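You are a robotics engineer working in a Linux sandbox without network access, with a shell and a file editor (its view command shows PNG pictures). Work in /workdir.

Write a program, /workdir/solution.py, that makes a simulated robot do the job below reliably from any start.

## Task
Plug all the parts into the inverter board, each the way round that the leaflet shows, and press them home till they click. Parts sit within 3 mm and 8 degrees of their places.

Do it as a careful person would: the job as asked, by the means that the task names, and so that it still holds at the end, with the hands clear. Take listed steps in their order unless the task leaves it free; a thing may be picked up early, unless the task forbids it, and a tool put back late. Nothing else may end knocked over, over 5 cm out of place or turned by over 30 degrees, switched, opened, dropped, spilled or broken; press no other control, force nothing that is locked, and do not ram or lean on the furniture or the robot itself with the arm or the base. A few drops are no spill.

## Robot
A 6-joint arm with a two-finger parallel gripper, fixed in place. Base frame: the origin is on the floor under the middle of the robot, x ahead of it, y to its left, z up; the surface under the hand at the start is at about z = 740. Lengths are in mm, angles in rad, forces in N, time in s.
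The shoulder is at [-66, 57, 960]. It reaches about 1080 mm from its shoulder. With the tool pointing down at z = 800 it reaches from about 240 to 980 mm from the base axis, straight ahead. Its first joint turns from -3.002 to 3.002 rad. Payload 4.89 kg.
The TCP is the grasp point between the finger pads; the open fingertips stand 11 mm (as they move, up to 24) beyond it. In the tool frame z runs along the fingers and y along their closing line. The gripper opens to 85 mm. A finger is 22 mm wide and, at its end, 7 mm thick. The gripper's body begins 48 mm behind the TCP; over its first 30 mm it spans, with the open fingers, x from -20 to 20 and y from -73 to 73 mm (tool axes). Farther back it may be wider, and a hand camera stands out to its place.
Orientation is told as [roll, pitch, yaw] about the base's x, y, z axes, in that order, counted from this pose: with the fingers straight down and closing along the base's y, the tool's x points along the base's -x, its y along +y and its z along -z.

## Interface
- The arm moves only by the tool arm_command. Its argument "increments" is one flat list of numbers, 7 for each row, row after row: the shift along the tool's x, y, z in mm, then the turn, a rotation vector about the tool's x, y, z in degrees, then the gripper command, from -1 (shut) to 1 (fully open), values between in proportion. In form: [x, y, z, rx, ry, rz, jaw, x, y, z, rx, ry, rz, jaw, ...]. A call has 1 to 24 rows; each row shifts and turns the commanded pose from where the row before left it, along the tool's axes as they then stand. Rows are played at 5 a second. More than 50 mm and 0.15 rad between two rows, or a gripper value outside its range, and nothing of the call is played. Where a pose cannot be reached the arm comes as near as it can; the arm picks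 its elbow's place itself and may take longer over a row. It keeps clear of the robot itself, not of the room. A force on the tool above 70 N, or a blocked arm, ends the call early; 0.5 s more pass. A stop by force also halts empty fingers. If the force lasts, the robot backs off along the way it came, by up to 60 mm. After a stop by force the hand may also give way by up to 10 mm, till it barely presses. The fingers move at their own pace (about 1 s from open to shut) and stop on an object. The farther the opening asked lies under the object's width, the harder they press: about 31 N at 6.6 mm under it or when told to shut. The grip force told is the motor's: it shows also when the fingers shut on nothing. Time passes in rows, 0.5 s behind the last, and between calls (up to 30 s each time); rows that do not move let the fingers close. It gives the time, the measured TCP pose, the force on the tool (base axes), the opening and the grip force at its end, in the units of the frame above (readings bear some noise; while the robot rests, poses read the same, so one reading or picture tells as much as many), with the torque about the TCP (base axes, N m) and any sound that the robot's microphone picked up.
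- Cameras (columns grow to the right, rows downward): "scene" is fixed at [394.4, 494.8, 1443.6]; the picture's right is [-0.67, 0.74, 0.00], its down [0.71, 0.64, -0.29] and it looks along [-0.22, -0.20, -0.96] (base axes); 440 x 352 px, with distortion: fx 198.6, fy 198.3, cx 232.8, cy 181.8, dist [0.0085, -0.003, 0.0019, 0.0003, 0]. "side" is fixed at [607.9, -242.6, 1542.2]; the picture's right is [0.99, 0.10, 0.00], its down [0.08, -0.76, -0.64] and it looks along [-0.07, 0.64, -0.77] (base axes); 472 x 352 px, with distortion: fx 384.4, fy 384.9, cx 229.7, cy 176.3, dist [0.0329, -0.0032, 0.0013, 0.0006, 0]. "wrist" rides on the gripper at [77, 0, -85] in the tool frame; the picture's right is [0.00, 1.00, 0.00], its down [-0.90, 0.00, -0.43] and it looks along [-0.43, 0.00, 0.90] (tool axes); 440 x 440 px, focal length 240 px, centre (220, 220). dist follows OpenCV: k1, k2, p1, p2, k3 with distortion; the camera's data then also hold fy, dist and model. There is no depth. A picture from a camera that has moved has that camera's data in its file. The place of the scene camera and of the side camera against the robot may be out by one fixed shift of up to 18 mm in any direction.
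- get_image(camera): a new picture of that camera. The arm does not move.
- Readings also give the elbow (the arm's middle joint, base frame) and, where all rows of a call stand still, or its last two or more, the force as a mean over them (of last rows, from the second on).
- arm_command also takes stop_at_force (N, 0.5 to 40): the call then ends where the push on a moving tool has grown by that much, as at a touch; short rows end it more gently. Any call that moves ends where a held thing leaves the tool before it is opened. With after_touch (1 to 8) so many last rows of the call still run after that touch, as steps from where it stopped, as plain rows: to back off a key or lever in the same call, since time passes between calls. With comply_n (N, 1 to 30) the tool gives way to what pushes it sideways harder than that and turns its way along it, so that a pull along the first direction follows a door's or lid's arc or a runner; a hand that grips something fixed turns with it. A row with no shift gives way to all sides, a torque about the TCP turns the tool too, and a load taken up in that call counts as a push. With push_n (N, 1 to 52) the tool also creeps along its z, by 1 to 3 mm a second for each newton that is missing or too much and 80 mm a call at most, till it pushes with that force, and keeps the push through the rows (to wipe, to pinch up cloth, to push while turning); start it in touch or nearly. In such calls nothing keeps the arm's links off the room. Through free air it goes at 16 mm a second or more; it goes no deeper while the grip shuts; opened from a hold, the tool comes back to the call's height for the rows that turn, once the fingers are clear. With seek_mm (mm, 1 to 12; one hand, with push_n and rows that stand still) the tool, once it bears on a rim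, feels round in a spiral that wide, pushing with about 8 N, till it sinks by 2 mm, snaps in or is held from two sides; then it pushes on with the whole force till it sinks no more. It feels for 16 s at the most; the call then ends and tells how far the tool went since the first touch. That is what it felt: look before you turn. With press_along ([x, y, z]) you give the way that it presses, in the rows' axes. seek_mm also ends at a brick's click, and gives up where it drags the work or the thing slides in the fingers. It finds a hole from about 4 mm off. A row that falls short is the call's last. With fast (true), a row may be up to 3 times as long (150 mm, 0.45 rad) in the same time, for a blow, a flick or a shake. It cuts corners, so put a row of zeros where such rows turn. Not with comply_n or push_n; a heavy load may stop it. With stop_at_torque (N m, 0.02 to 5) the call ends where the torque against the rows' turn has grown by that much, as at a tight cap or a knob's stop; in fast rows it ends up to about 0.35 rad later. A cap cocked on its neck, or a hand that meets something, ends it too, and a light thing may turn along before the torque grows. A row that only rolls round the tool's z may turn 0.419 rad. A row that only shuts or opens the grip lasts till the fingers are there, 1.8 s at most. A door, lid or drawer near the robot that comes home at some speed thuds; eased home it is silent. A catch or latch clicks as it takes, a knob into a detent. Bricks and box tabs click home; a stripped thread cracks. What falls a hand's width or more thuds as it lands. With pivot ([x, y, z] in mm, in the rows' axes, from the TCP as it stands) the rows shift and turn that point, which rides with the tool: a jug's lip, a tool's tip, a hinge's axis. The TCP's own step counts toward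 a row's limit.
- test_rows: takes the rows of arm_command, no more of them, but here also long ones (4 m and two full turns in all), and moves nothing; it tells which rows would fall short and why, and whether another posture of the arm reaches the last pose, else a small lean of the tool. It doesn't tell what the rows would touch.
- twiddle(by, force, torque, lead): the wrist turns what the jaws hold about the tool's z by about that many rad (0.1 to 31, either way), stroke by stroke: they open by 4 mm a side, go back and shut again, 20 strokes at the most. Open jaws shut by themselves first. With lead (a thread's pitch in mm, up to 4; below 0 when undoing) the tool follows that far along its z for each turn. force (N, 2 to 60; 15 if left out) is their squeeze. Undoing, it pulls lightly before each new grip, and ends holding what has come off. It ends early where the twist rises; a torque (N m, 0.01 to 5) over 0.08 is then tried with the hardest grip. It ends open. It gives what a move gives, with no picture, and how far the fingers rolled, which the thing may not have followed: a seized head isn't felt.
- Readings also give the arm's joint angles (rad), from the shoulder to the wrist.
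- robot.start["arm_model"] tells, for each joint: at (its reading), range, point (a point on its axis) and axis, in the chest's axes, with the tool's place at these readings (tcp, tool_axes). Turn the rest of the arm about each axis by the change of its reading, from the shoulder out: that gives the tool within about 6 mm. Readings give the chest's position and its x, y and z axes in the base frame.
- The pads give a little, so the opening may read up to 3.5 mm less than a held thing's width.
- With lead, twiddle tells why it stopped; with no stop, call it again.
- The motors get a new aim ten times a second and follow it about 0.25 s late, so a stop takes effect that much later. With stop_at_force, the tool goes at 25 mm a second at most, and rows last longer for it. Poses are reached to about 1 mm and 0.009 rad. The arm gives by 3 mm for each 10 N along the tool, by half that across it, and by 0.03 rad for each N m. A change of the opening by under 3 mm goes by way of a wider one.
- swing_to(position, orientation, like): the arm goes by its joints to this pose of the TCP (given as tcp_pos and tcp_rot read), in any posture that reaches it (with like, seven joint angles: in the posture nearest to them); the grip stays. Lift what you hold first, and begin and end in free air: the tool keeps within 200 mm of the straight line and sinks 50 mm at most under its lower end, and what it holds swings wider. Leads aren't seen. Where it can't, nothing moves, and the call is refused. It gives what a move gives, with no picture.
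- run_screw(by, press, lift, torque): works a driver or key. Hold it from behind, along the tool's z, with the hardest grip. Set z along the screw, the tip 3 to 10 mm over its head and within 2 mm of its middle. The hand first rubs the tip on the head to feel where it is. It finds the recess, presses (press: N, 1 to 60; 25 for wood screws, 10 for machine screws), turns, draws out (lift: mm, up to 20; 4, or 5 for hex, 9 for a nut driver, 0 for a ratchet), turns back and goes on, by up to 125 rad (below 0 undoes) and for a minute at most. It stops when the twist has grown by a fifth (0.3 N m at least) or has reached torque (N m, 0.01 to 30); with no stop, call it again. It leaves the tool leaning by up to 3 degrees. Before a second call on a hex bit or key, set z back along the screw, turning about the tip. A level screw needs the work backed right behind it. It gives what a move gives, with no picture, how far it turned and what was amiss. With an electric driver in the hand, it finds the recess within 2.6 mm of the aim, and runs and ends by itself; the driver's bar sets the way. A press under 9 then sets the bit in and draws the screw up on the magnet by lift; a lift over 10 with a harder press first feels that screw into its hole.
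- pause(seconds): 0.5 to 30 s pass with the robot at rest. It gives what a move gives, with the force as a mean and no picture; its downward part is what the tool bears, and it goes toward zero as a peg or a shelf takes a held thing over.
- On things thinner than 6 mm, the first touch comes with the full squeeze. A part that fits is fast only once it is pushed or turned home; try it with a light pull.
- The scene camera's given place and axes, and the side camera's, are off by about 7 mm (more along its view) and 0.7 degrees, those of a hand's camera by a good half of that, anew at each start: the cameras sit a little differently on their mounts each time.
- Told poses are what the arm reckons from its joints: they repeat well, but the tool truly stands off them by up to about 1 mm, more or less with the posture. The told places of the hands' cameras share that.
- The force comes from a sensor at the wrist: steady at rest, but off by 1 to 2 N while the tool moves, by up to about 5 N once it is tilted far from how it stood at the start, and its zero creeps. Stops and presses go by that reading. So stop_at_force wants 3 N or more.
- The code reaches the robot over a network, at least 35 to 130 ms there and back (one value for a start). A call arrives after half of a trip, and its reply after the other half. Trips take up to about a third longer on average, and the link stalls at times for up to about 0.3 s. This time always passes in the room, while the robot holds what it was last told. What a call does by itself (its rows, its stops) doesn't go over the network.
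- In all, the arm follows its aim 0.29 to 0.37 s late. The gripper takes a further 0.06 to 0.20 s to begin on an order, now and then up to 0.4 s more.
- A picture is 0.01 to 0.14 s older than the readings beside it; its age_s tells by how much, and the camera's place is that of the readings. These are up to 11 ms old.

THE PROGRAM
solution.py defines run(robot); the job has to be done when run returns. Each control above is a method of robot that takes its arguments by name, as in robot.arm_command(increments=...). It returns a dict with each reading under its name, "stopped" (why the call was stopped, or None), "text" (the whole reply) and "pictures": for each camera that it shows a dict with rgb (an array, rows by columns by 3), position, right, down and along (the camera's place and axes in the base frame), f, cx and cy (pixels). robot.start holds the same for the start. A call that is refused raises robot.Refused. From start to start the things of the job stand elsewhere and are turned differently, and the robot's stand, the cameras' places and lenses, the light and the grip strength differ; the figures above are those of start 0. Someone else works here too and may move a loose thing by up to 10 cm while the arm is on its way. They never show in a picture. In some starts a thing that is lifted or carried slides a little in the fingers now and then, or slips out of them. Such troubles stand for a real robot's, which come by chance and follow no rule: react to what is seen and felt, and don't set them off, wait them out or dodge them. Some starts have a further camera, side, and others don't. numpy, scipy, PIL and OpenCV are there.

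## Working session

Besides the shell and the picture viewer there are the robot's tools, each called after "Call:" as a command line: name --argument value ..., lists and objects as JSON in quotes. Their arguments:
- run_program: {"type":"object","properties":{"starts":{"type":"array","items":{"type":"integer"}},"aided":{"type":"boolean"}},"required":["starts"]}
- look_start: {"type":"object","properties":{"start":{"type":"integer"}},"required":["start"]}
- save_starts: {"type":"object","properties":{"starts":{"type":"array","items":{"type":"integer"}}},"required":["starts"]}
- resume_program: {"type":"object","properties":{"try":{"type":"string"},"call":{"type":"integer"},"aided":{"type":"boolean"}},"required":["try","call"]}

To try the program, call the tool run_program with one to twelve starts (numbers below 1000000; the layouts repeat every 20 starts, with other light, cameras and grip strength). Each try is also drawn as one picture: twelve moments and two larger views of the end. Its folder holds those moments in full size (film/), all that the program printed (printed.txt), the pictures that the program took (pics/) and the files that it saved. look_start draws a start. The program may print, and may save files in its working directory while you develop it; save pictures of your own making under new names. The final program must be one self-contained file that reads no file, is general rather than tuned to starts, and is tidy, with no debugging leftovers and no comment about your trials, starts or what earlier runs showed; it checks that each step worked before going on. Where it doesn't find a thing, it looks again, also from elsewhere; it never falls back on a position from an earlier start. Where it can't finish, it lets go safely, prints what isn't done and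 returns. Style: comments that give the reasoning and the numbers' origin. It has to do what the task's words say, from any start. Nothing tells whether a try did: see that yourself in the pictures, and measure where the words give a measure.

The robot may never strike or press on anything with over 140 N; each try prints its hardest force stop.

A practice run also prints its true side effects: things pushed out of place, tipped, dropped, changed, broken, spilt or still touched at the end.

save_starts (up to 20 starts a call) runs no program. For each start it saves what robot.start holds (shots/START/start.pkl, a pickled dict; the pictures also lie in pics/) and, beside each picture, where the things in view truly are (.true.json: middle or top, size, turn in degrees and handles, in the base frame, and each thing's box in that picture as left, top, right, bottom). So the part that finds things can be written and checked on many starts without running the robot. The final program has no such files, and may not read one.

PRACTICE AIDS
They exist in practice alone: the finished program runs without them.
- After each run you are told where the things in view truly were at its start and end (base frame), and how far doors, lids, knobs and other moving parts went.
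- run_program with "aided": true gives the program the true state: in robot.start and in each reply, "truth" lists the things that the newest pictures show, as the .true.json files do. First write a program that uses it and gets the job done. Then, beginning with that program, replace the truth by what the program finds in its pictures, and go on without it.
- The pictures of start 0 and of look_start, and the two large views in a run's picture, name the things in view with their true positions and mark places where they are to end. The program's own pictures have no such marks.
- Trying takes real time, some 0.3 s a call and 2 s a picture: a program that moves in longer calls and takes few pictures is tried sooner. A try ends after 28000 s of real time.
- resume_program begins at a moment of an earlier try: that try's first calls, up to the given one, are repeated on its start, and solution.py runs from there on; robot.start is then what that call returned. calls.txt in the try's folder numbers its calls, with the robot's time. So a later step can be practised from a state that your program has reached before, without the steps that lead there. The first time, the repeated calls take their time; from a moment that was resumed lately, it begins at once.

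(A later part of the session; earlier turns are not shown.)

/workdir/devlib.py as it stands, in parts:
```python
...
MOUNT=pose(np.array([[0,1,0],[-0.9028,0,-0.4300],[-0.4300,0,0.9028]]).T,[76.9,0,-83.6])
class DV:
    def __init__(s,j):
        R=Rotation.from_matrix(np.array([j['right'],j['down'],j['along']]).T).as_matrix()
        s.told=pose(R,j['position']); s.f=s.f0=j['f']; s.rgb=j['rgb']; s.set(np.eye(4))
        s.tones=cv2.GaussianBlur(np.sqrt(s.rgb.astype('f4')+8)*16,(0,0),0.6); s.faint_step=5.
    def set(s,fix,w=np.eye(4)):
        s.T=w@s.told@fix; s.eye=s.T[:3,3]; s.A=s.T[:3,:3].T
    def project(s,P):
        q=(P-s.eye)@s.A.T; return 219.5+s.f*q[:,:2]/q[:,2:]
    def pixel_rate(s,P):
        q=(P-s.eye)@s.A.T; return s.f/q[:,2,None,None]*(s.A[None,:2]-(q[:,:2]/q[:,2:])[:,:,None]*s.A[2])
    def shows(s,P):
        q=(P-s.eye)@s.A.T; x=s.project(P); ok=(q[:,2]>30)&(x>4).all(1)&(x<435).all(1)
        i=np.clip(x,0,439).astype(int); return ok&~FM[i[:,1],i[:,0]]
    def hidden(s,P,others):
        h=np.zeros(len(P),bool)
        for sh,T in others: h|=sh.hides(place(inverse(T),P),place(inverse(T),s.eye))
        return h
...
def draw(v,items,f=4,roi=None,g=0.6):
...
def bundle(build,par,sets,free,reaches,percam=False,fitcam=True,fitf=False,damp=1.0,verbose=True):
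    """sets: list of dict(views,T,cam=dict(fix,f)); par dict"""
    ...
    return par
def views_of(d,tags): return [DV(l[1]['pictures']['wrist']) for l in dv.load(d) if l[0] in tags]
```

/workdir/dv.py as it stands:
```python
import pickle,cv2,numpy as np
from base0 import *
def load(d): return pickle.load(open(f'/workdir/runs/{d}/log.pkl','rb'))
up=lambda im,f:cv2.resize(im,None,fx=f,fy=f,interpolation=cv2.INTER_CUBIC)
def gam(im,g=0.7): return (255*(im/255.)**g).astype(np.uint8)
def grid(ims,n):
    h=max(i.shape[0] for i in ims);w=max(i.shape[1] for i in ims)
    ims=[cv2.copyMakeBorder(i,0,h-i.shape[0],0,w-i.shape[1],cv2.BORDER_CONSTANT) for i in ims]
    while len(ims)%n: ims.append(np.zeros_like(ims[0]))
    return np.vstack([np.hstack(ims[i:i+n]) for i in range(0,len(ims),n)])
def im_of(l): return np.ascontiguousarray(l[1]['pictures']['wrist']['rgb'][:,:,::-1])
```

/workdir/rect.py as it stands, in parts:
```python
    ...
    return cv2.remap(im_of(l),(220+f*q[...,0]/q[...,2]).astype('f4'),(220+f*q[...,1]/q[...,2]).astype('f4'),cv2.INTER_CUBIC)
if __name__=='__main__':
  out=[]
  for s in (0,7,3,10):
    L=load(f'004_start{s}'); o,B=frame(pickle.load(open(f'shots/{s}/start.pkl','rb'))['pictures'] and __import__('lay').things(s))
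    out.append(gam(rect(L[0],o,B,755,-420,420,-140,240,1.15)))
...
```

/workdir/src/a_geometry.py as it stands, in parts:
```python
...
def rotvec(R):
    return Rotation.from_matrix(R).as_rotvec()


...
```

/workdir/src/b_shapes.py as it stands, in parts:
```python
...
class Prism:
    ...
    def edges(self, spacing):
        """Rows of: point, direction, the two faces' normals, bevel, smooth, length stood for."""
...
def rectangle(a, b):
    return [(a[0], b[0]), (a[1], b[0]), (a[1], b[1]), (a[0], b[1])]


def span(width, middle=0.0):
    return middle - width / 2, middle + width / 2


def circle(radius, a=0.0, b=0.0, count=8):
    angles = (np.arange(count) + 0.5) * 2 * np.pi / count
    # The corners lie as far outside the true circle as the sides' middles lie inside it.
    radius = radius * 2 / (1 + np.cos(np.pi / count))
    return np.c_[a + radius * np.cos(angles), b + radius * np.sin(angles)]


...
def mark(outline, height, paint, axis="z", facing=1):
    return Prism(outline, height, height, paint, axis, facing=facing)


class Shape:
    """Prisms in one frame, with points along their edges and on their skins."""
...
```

View /workdir/v/a.png

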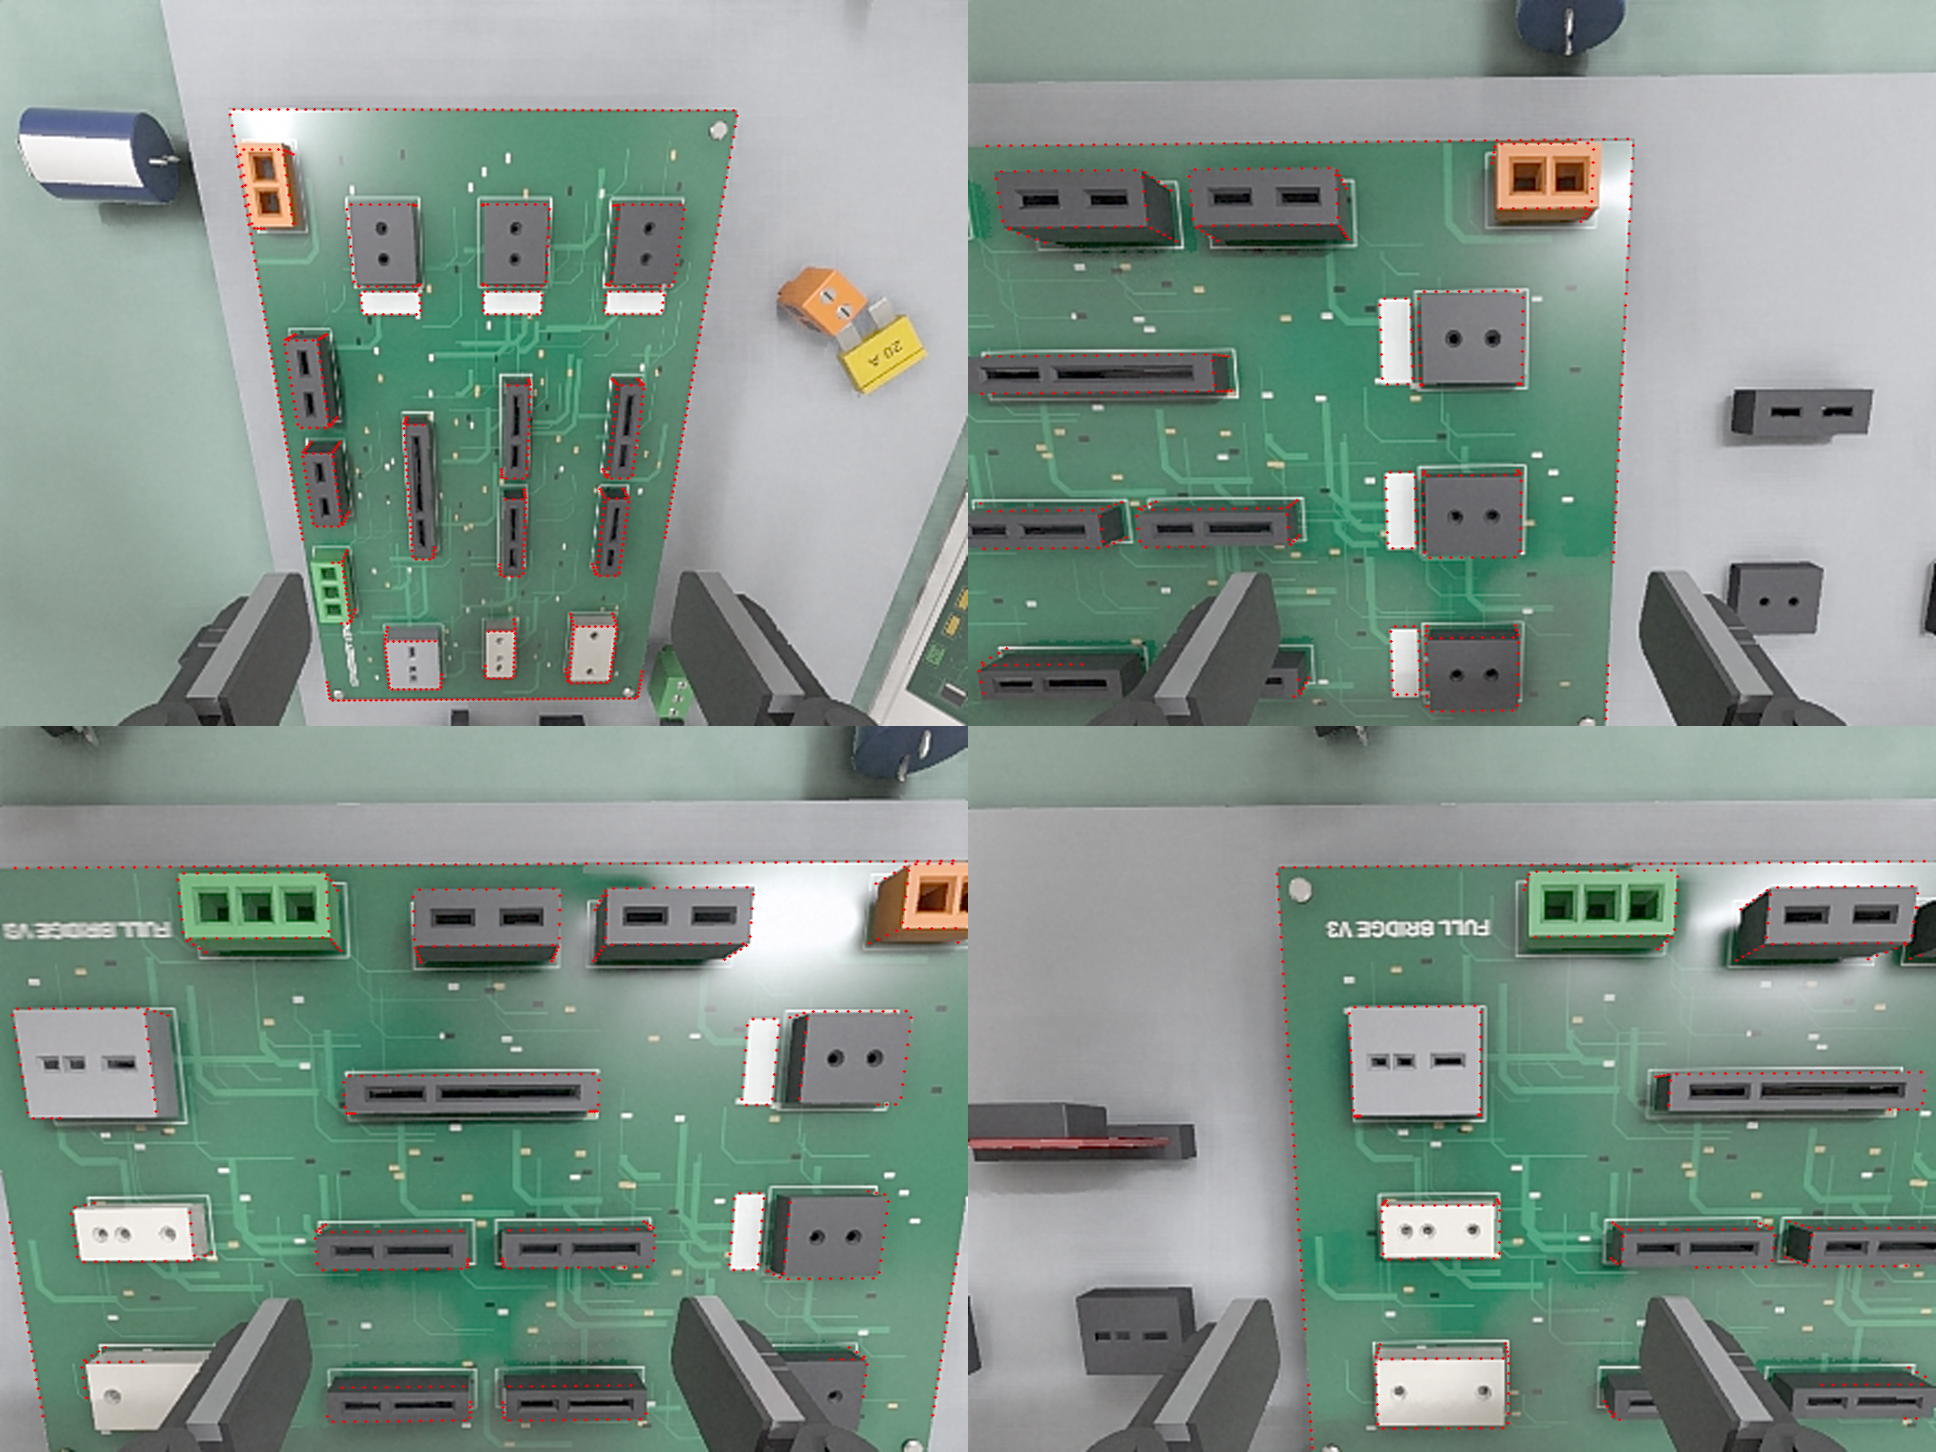

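```bash
cd /workdir; sed -i 's/s.tones=cv2.GaussianBlur(np.sqrt(s.rgb.astype/s.tones=cv2.GaussianBlur(np.sqrt((cv2.morphologyEx(s.rgb,cv2.MORPH_OPEN,cv2.getStructuringElement(cv2.MORPH_RECT,(3,3))) if OPEN[0] else s.rgb).astype/; s/^class DV:/OPEN=[True]\nclass DV:/' devlib.py
cat > fitboard.py <<'E'
from devlib import *
S=dict(c1=(-94,-36,26,24,36,'cap'),c2=(-94,10,26,24,36,'cap'),c3=(-94,56,26,24,36,'cap'),
 g1=(-24,12,40,9,36,'gate'),g2=(26,12,40,9,36,'gate'),g3=(-24,56,40,9,36,'gate'),g4=(26,56,40,9,36,'gate'),
 ct=(4,-28,64,9,36,'ctl'),re=(100,-36,32,26,38,'rel'),se=(94,8,31,14,36,'sen'),ch=(94,54,38,20,36,'cho'),
 f1=(-45,-68,34,12,41,'fus'),f2=(0,-68,34,12,41,'fus'),gr=(55,-72,35,14,38,'gre'),orr=(-112,-72,24,14,38,'ora'))
N=dict(nc1=(-200,40,0,'cap'),nc2=(-270,40,90,'cap'),nc3=(-340,40,0,'cap'),nf1=(-200,-20,0,'fus'),nf2=(-270,-20,90,'fus'),no=(-340,-20,0,'ora'),
 nr=(200,40,0,'rel'),ns=(265,40,90,'sen'),nch=(335,40,0,'cho'),ngr=(295,-20,0,'gre'),nct=(210,-20,0,'ctl'),ng1=(200,115,0,'gate'),ng2=(270,115,0,'gate'),ng3=(-200,115,0,'gate'),ng4=(-270,115,0,'gate'))
HOLES=dict(cap=[(-5,3,0),(5,3,0)],gate=[(-7,18,2.4),(10.5,11,2.4)],ctl=[(-9,36,2.4),(19,15,2.4)],rel=[(-8,8,2),(2.5,4,2),(9,4,2)],sen=[(-8.5,2.6,0),(3,2.6,0),(9,2.6,0)],cho=[(-13,2.8,0),(13,2.8,0)],fus=[(-8,10,2.4),(8,10,2.4)],gre=[(-10.2,6.8,6.8),(0,6.8,6.8),(10.2,6.8,6.8)],ora=[(-5,6.8,6.8),(5,6.8,6.8)])
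par=dict(pcb=27.5,m0=-78.,m1=-70.,mw=22.,hd=0.8,mu0=-380,mu1=380,mv0=-120,mv1=240,mz=0)
for k,(u,v,w,d,h,t) in S.items(): par.update({k+'u':u,k+'v':v,t+'w':w,t+'d':d,t+'h':h,t+'nw':w,t+'nd':d,t+'nh':h-27.5})
for k,(u,v,a,t) in N.items(): par.update({k+'u':u,k+'v':v})
for t,H in HOLES.items():
    for i,(x,w,d) in enumerate(H):
        par[f'{t}x{i}']=x; par[f'{t}hw{i}']=w
        if d: par[f'{t}hd']=d
par={k:float(v) for k,v in par.items()}
class M: pass
def build(p):
    L=[box(span(270),span(170),(p['pcb']-1.6,p['pcb']),'pcb')]
    for k,(u,v,w,d,h,t) in S.items():
        L.append(box(span(p[t+'w'],p[k+'u']),span(p[t+'d'],p[k+'v']),(p['pcb']-1,p[t+'h']),'black'))
    for k in ('c1','c2','c3'): L.append(mark(rectangle((p['m0'],p['m1']),span(p['mw'],p[k+'v'])),p['pcb'],'white'))
    for k,(u,v,a,t) in N.items():
        w,d=p[t+'nw'],p[t+'nd']
        if a: w,d=d,w
        L.append(box(span(w,p[k+'u']),span(d,p[k+'v']),(-1,p[t+'nh']),'black'))
    L.append(box((p['mu0'],p['mu1']),(p['mv0'],p['mv1']),(-8,p['mz']),'mat'))
    hs=[]
    for k,(u,v,w,d,h,t) in S.items():
        for i,(x,w,d) in enumerate(HOLES[t]):
            o=rectangle(span(p[f'{t}hw{i}'],p[k+'u']+p[f'{t}x{i}']),span(p[t+'hd'],p[k+'v'])) if d else circle(p[f'{t}hw{i}']/2,p[k+'u']+p[f'{t}x{i}'],p[k+'v'])
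            hs.append(mark(o,p[t+'h']-p['hd'],'hole').edges(2))
    L.append(box(span(268),span(168),(-1,p['pcb']-2),'alu'))
    e=np.vstack([q.edges(4) for q in L[:-1]]); 
    top=(np.abs(e[:,5])<0.5)&((e[:,11]>0.5))
    for q in L[1:16]: q.offsets[-1]-=p['hd']+0.3
    sh=Shape(L,400,with_skin=False); sh.edges=np.vstack([e[top]]+hs)
    return sh
if __name__=='__main__':
    sets=[]; old=pickle.load(open('board.pkl','rb'))[1]
    for s,(T,cam) in zip((0,7,3,10),old):
        L=dv.load(f'004_start{s}')
        sets.append(dict(views=views_of(f'004_start{s}',('board','boardc','nest','over')),T=T,cam=cam))
    bundle(build,par,sets,[],[4,3,3,2.5,2.5],fitf=True,verbose=False)
    nk=[k for k in par if k[0]=='n' or k[:2] in('mu','mv')]
    bundle(build,par,sets,nk,[10,9,8,7,6,5,4],fitf=True,verbose=False,damp=5)
    for s,st in zip((0,7,3,10),sets):
        st['views']+=[DV(l[1]['pictures']['wrist']) for l in dv.load(f'004_start{s}') if l[0] not in ('board','boardc','nest','over','leaf')][::2]
    free=[k for k in par if k not in('mz',)]
    bundle(build,par,sets,free,[4,3,3,2.5,2.5,2,2,2],fitf=True)
    bundle(build,par,sets,free,[2,1.5,1.5,1.5],fitf=True,percam=True)
    print(' '.join(f'{k}={v:.2f}' for k,v in par.items()))
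    for s in sets:
        print(s['T'][:3,3].round(2),np.degrees(rotvec(s['T'][:3,:3])).round(2),s['cam']['fix'][:3,3].round(2),np.degrees(rotvec(s['cam']['fix'][:3,:3])).round(2),round(s['cam']['f'],4),np.std([v.w for v in s['views']],0).round(4))
    pickle.dump((par,[(s['T'],s['cam']) for s in sets]),open('board2.pkl','wb'))
    sh=build(par)
    cv2.imwrite('v/a.png',dv.grid([draw(sets[1]['views'][i],[(sh,sets[1]['T'])],2.2,(0,0,440,330)) for i in (10,13,20,26)],2))
E
export OMP_NUM_THREADS=1 OPENBLAS_NUM_THREADS=1; time python3 fitboard.py
```

```text
reach 4 median |off| 0.773 89643
reach 3 median |off| 0.583 87376
reach 3 median |off| 0.509 88189
reach 2.5 median |off| 0.44 87112
reach 2.5 median |off| 0.398 87404
reach 2 median |off| 0.355 85432
reach 2 median |off| 0.338 85476
reach 2 median |off| 0.327 85050
reach 2 median |off| 0.321 85508
reach 1.5 median |off| 0.281 82677
reach 1.5 median |off| 0.276 82767
reach 1.5 median |off| 0.274 82734
pcb=31.19 m0=-77.81 m1=-69.31 mw=22.54 hd=0.81 mu0=-385.98 mu1=389.98 mv0=-115.16 mv1=250.38 mz=0.00 c1u=-93.99 c1v=-36.02 capw=26.15 capd=22.05 caph=38.56 capnw=27.37 capnd=23.67 capnh=9.88 c2u=-94.00 c2v=10.94 c3u=-93.99 c3v=58.00 g1u=-24.04 g1v=12.71 gatew=40.06 gated=8.30 gateh=41.05 gatenw=40.68 gatend=9.06 gatenh=11.38 g2u=26.04 g2v=12.69 g3u=-23.84 g3v=55.14 g4u=26.10 g4v=55.11 ctu=4.07 ctv=-28.05 ctlw=64.32 ctld=9.26 ctlh=41.34 ctlnw=65.83 ctlnd=9.54 ctlnh=10.37 reu=100.09 rev=-36.03 relw=32.42 reld=26.46 relh=41.71 relnw=33.80 relnd=24.78 relnh=11.22 seu=95.06 sev=7.94 senw=30.52 send=14.67 senh=39.81 sennw=31.18 sennd=13.69 sennh=11.59 chu=95.04 chv=54.94 chow=36.58 chod=20.68 choh=39.84 chonw=38.62 chond=18.76 chonh=12.50 f1u=-44.93 f1v=-68.07 fusw=34.20 fusd=12.32 fush=44.53 fusnw=35.55 fusnd=12.02 fusnh=15.31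 f2u=-0.02 f2v=-68.08 gru=55.06 grv=-72.03 grew=35.05 gred=14.51 greh=41.58 grenw=35.69 grend=14.28 grenh=13.66 orru=-111.88 orrv=-73.04 oraw=24.63 orad=14.44 orah=41.63 oranw=24.57 orand=14.16 oranh=13.03 nc1u=-198.11 nc1v=38.69 nc2u=-269.87 nc2v=43.80 nc3u=-338.80 nc3v=38.46 nf1u=-198.74 nf1v=-20.06 nf2u=-270.12 nf2v=-14.99 nou=-339.61 nov=-19.05 nru=199.49 nrv=38.54 nsu=266.14 nsv=43.46 nchu=336.26 nchv=40.86 ngru=297.13 ngrv=-18.98 nctu=209.98 nctv=-19.13 ng1u=199.83 ng1v=113.79 ng2u=269.64 ng2v=113.75 ng3u=-199.96 ng3v=113.82 ng4u=-269.75 ng4v=113.61 capx0=-5.42 caphw0=2.89 capx1=4.59 caphw1=2.89 gatex0=-7.32 gatehw0=17.36 gatehd=2.83 gatex1=10.36 gatehw1=10.15 ctlx0=-9.54 ctlhw0=35.21 ctlhd=2.09 ctlx1=19.28 ctlhw1=13.94 relx0=-8.12 relhw0=6.72 relhd=2.09 relx1=2.81 relhw1=3.48 relx2=9.37 relhw2=3.55 senx0=-9.20 senhw0=2.29 senx1=2.79 senhw1=2.31 senx2=8.78 senhw2=2.20 chox0=-12.26 chohw0=2.67 chox1=11.80 chohw1=2.60 fusx0=-8.35 fushw0=9.34 fushd=2.30 fusx1=7.78 fushw1=9.43 grex0=-10.36 grehw0=6.56 grehd=6.18 grex1=-0.12 grehw1=6.52 grex2=10.13 grehw2=6.62 orax0=-5.35 orahw0=6.60 orahd=6.21 orax1=4.94 orahw1=6.58
[614.98 331.74 745.94] [ -0.07   0.05 -45.01] [-2.2   1.67  2.12] [-0.49 -0.13  0.01] 0.9995 [0.023  0.0275 0.0204 0.0001 0.0001 0.    ]
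[250.11 569.47 745.91] [ 0.01 -0.02  0.03] [-1.86  0.89 -2.66] [0.14 0.08 0.36] 0.9984 [0.017  0.0243 0.0179 0.0001 0.     0.    ]
[ 570.56 -250.24  745.64] [-1.000e-02 -0.000e+00 -9.001e+01] [-2.62 -0.91 -7.78] [ 0.06 -0.26  0.22] 0.9978 [0.0242 0.0166 0.0135 0.     0.0001 0.    ]
[580.53 296.82 746.06] [-2.000e-02 -6.000e-02 -4.499e+01] [-1.37  0.1   0.19] [-0.01  0.27 -0.48] 0.9995 [0.0225 0.0233 0.0176 0.0001 0.0001 0.    ]
real	2m43.874s
user	2m42.257s
sys	0m0.896s
```

View /workdir/v/a.png

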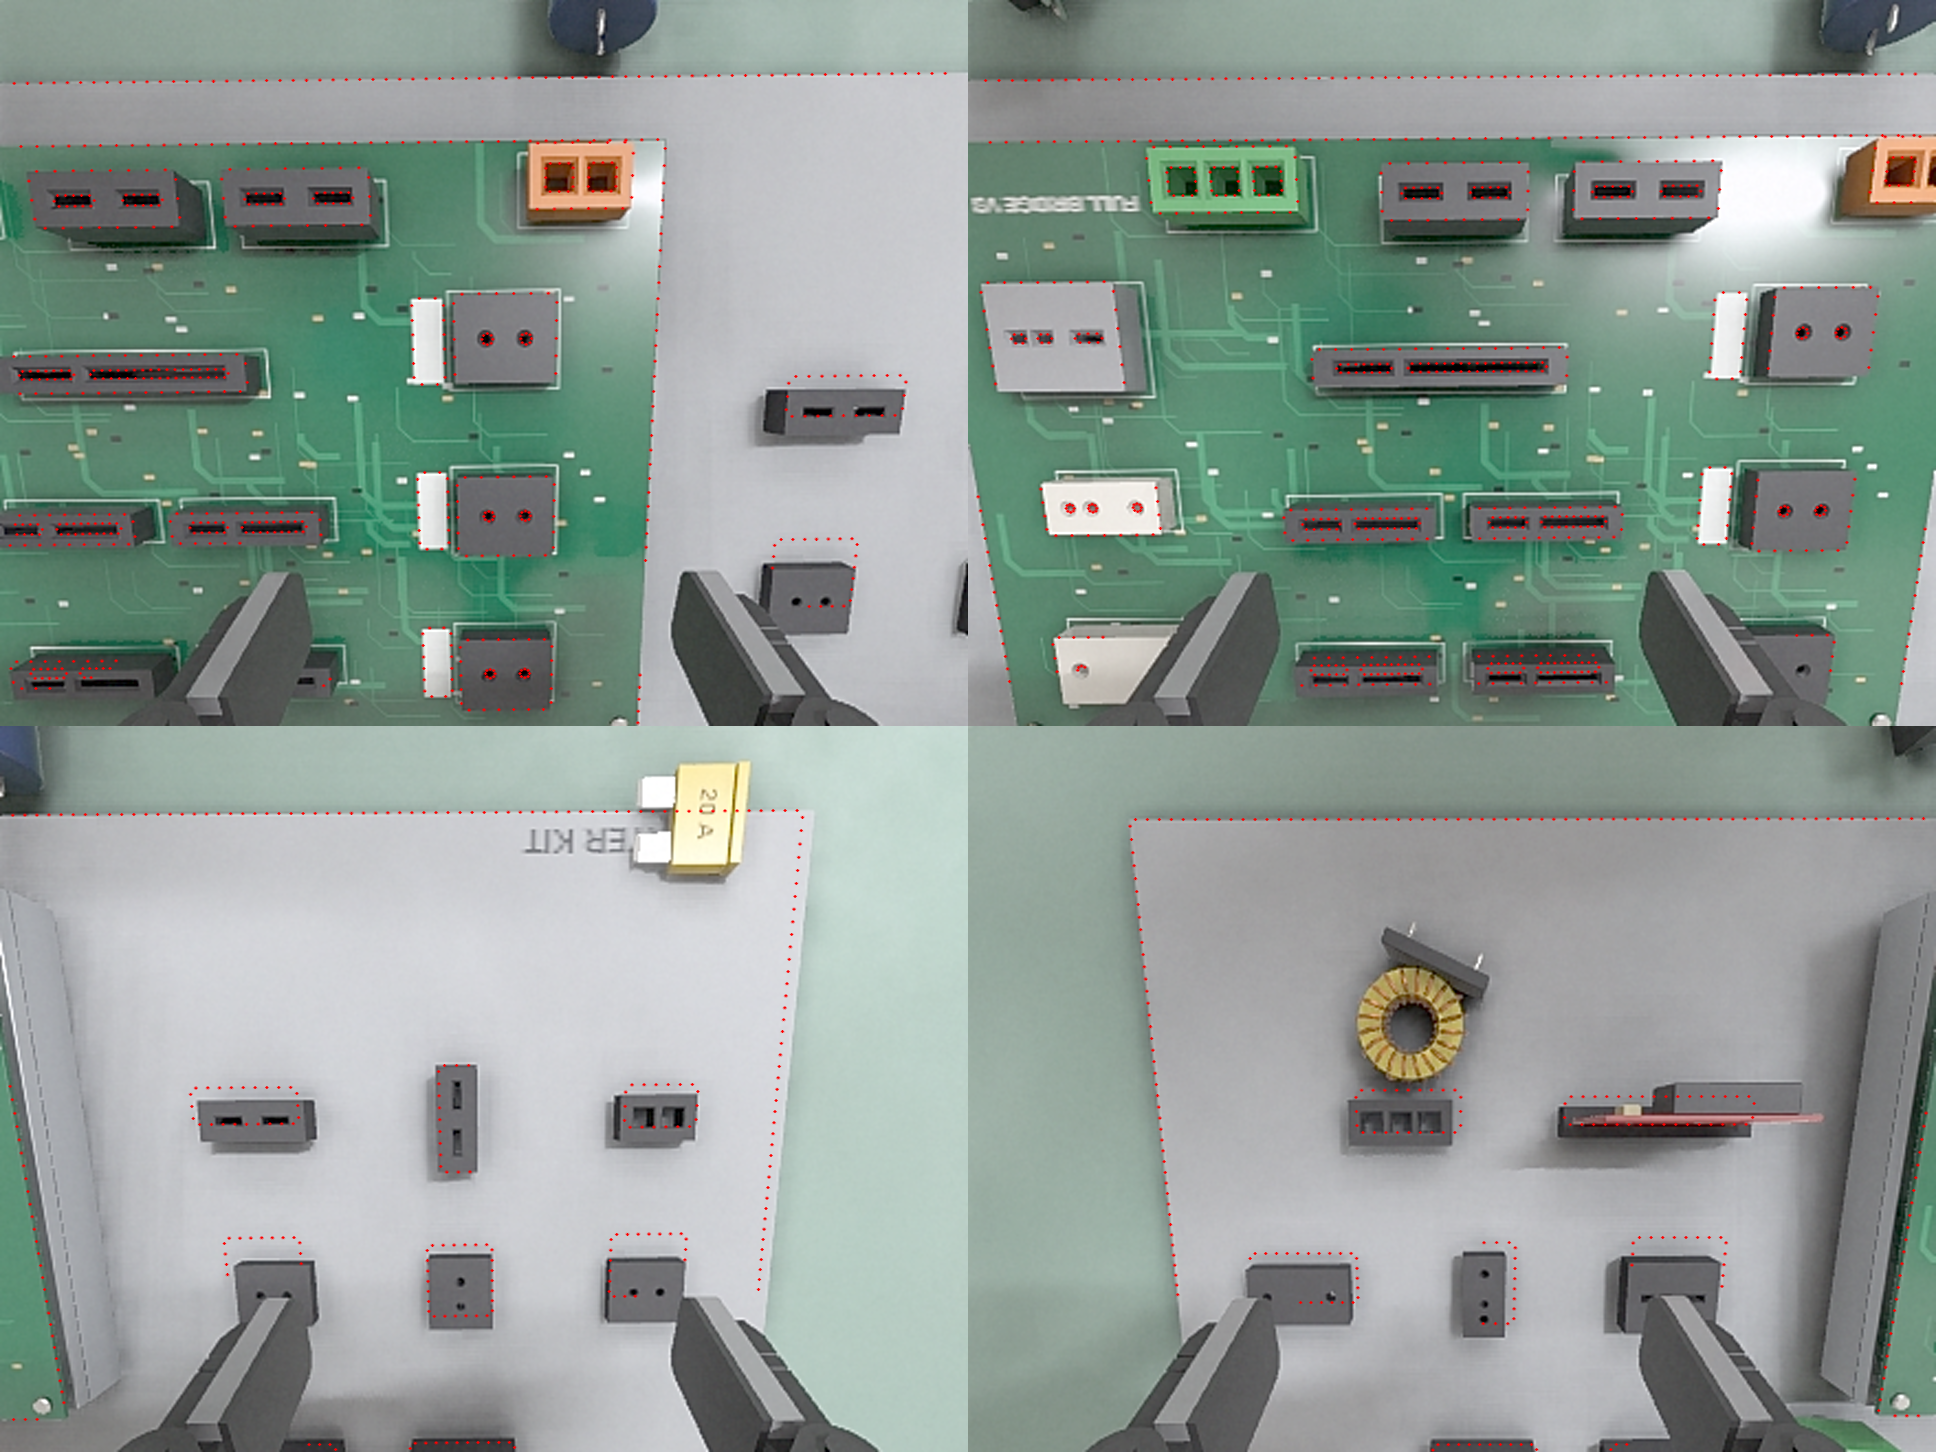

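```bash
cd /workdir; python3 - <<'E'
s=open('fitboard.py').read()
s=s.replace("""    e=np.vstack([q.edges(4) for q in L[:-1]]); 
    top=(np.abs(e[:,5])<0.5)&((e[:,11]>0.5))""","""    e=np.vstack([q.edges(4) for q in L[:-2]]+[L[-2].edges(10)]); 
    top=(np.abs(e[:,5])<0.5)&((e[:,11]>0.5))|((np.abs(e[:,0])>150)&(e[:,2]>-0.5)&(np.abs(e[:,0])<380))""")
s=s.replace("(-1,p[t+'nh'])","(p['mz'],p[t+'nh'])")
a=s.index("if __name__")
s=s[:a]+'''if __name__=='__main__':
    sets=[]; p2,old=pickle.load(open('board2.pkl','rb')); par.update(p2)
    for k in par:
        if k=='pcb' or k[-1]=='h' and k[-2]!='n' : par[k]-=1.5
    for t in HOLES: par[t+'nw']=par[t+'w'];par[t+'nd']=par[t+'d'];par[t+'nh']=par[t+'h']-par['pcb']-1
    par.update(g1v=13.,g2v=13.,g3v=58.,g4v=58.,gated=9.,gateh=38.5,mu0=-390.,nc1u=-200.,nc3u=-340.,nf1u=-200.,nru=200.,nsu=270.,nchu=340.,ngru=300.,capd=24.)
    for k in N: par[k+'v']={40:45.,-20:-15.,115:120.}[N[k][1]]
    for s,(T,cam) in zip((0,7,3,10),old):
        T[2,3]+=1.5; cam['f']=1.
        sets.append(dict(views=views_of(f'004_start{s}',('board','boardc','nest','over')),T=T,cam=cam))
    for s,st in zip((0,7,3,10),sets):
        st['views']+=[DV(l[1]['pictures']['wrist']) for l in dv.load(f'004_start{s}') if l[0] not in ('board','boardc','nest','over','leaf')][::2]
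    free=[k for k in par if k not in('mz',)]
    bundle(build,par,sets,free,[4,3,3,2.5,2.5,2,2,2,2,2],verbose=False)
    bundle(build,par,sets,free,[2,1.5,1.5,1.5,1.5],percam=True)
    print(' '.join(f'{k}={v:.2f}' for k,v in par.items()))
    for s in sets:
        print(s['T'][:3,3].round(2),np.degrees(rotvec(s['T'][:3,:3])).round(2),s['cam']['fix'][:3,3].round(2),np.degrees(rotvec(s['cam']['fix'][:3,:3])).round(2),round(s['cam']['f'],4),np.std([v.w for v in s['views']],0).round(4))
    pickle.dump((par,[(s['T'],s['cam']) for s in sets]),open('board3.pkl','wb'))
    sh=build(par)
    cv2.imwrite('v/a.png',dv.grid([draw(sets[1]['views'][i],[(sh,sets[1]['T'])],2.2,(0,80,440,330)) for i in (14,17,20,26)],2))
'''
open('fitboard.py','w').write(s)
E
export OMP_NUM_THREADS=1 OPENBLAS_NUM_THREADS=1; time python3 fitboard.py
```

```text
reach 2 median |off| 0.298 91109
reach 1.5 median |off| 0.264 88566
reach 1.5 median |off| 0.262 88314
reach 1.5 median |off| 0.26 88309
reach 1.5 median |off| 0.258 88121
pcb=30.42 m0=-77.81 m1=-69.31 mw=22.57 hd=0.96 mu0=-389.68 mu1=389.55 mv0=-114.84 mv1=249.17 mz=0.00 c1u=-94.01 c1v=-35.97 capw=26.15 capd=22.05 caph=37.79 capnw=27.89 capnd=23.79 capnh=6.51 c2u=-94.01 c2v=10.99 c3u=-94.00 c3v=58.02 g1u=-24.01 g1v=12.94 gatew=40.26 gated=9.22 gateh=40.79 gatenw=41.68 gatend=10.74 gatenh=9.62 g2u=25.93 g2v=12.96 g3u=-23.91 g3v=57.92 g4u=25.95 g4v=57.96 ctu=4.03 ctv=-28.01 ctlw=64.28 ctld=9.26 ctlh=40.76 ctlnw=65.67 ctlnd=10.66 ctlnh=9.77 reu=100.05 rev=-35.99 relw=32.42 reld=26.42 relh=41.06 relnw=33.83 relnd=25.65 relnh=9.74 seu=95.02 sev=7.97 senw=30.51 send=14.70 senh=39.10 sennw=29.58 sennd=15.82 sennh=7.69 chu=95.03 chv=55.01 chow=36.56 chod=20.64 choh=39.04 chonw=37.82 chond=21.80 chonh=7.51 f1u=-44.94 f1v=-68.00 fusw=34.18 fusd=12.34 fush=43.87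 fusnw=35.69 fusnd=13.85 fusnh=12.56 f2u=-0.06 f2v=-68.02 gru=55.03 grv=-71.97 grew=35.04 gred=14.47 greh=40.99 grenw=36.43 grend=15.90 grenh=9.59 orru=-111.89 orrv=-73.00 oraw=24.70 orad=14.48 orah=41.02 oranw=26.19 orand=15.82 oranh=9.54 nc1u=-199.97 nc1v=46.02 nc2u=-269.94 nc2v=46.56 nc3u=-339.99 nc3v=46.05 nf1u=-199.99 nf1v=-14.97 nf2u=-269.94 nf2v=-15.01 nou=-339.93 nov=-15.02 nru=199.98 nrv=45.45 nsu=269.96 nsv=45.35 nchu=339.99 nchv=45.78 ngru=299.98 ngrv=-14.88 nctu=209.94 nctv=-14.94 ng1u=199.92 ng1v=120.12 ng2u=269.95 ng2v=120.17 ng3u=-199.94 ng3v=120.10 ng4u=-269.95 ng4v=120.03 capx0=-5.42 caphw0=2.85 capx1=4.57 caphw1=2.82 gatex0=-7.36 gatehw0=17.26 gatehd=2.17 gatex1=10.35 gatehw1=10.00 ctlx0=-9.52 ctlhw0=35.22 ctlhd=2.09 ctlx1=19.34 ctlhw1=13.87 relx0=-8.08 relhw0=6.72 relhd=1.96 relx1=2.85 relhw1=3.47 relx2=9.38 relhw2=3.52 senx0=-9.18 senhw0=2.26 senx1=2.83 senhw1=2.25 senx2=8.83 senhw2=2.18 chox0=-12.20 chohw0=2.62 chox1=11.85 chohw1=2.57 fusx0=-8.35 fushw0=9.25 fushd=2.23 fusx1=7.69 fushw1=9.19 grex0=-10.36 grehw0=6.58 grehd=6.18 grex1=-0.10 grehw1=6.53 grex2=10.14 grehw2=6.62 orax0=-5.34 orahw0=6.57 orahd=6.20 orax1=4.95 orahw1=6.54
[615.   331.72 746.7 ] [-1.000e-02  4.000e-02 -4.502e+01] [-2.24  1.63  2.07] [-0.51 -0.13  0.  ] 1.0 [0.0276 0.0306 0.0226 0.0001 0.0001 0.    ]
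[250.14 569.43 746.58] [ 0.03 -0.    0.03] [-1.83  0.78 -2.89] [0.11 0.07 0.35] 1.0 [0.0209 0.0275 0.0191 0.0001 0.0001 0.    ]
[ 570.59 -250.2   746.66] [ 8.000e-02 -7.000e-02 -9.002e+01] [-2.52 -0.99 -8.41] [ 0.01 -0.28  0.23] 1.0 [0.0206 0.0199 0.0112 0.0001 0.     0.    ]
[580.48 296.92 747.14] [  0.06  -0.06 -44.99] [-1.32  0.14 -0.16] [-0.03  0.28 -0.47] 1.0 [0.022  0.0292 0.0202 0.0001 0.0001 0.    ]
real	2m53.237s
user	2m48.114s
sys	0m0.875s
```

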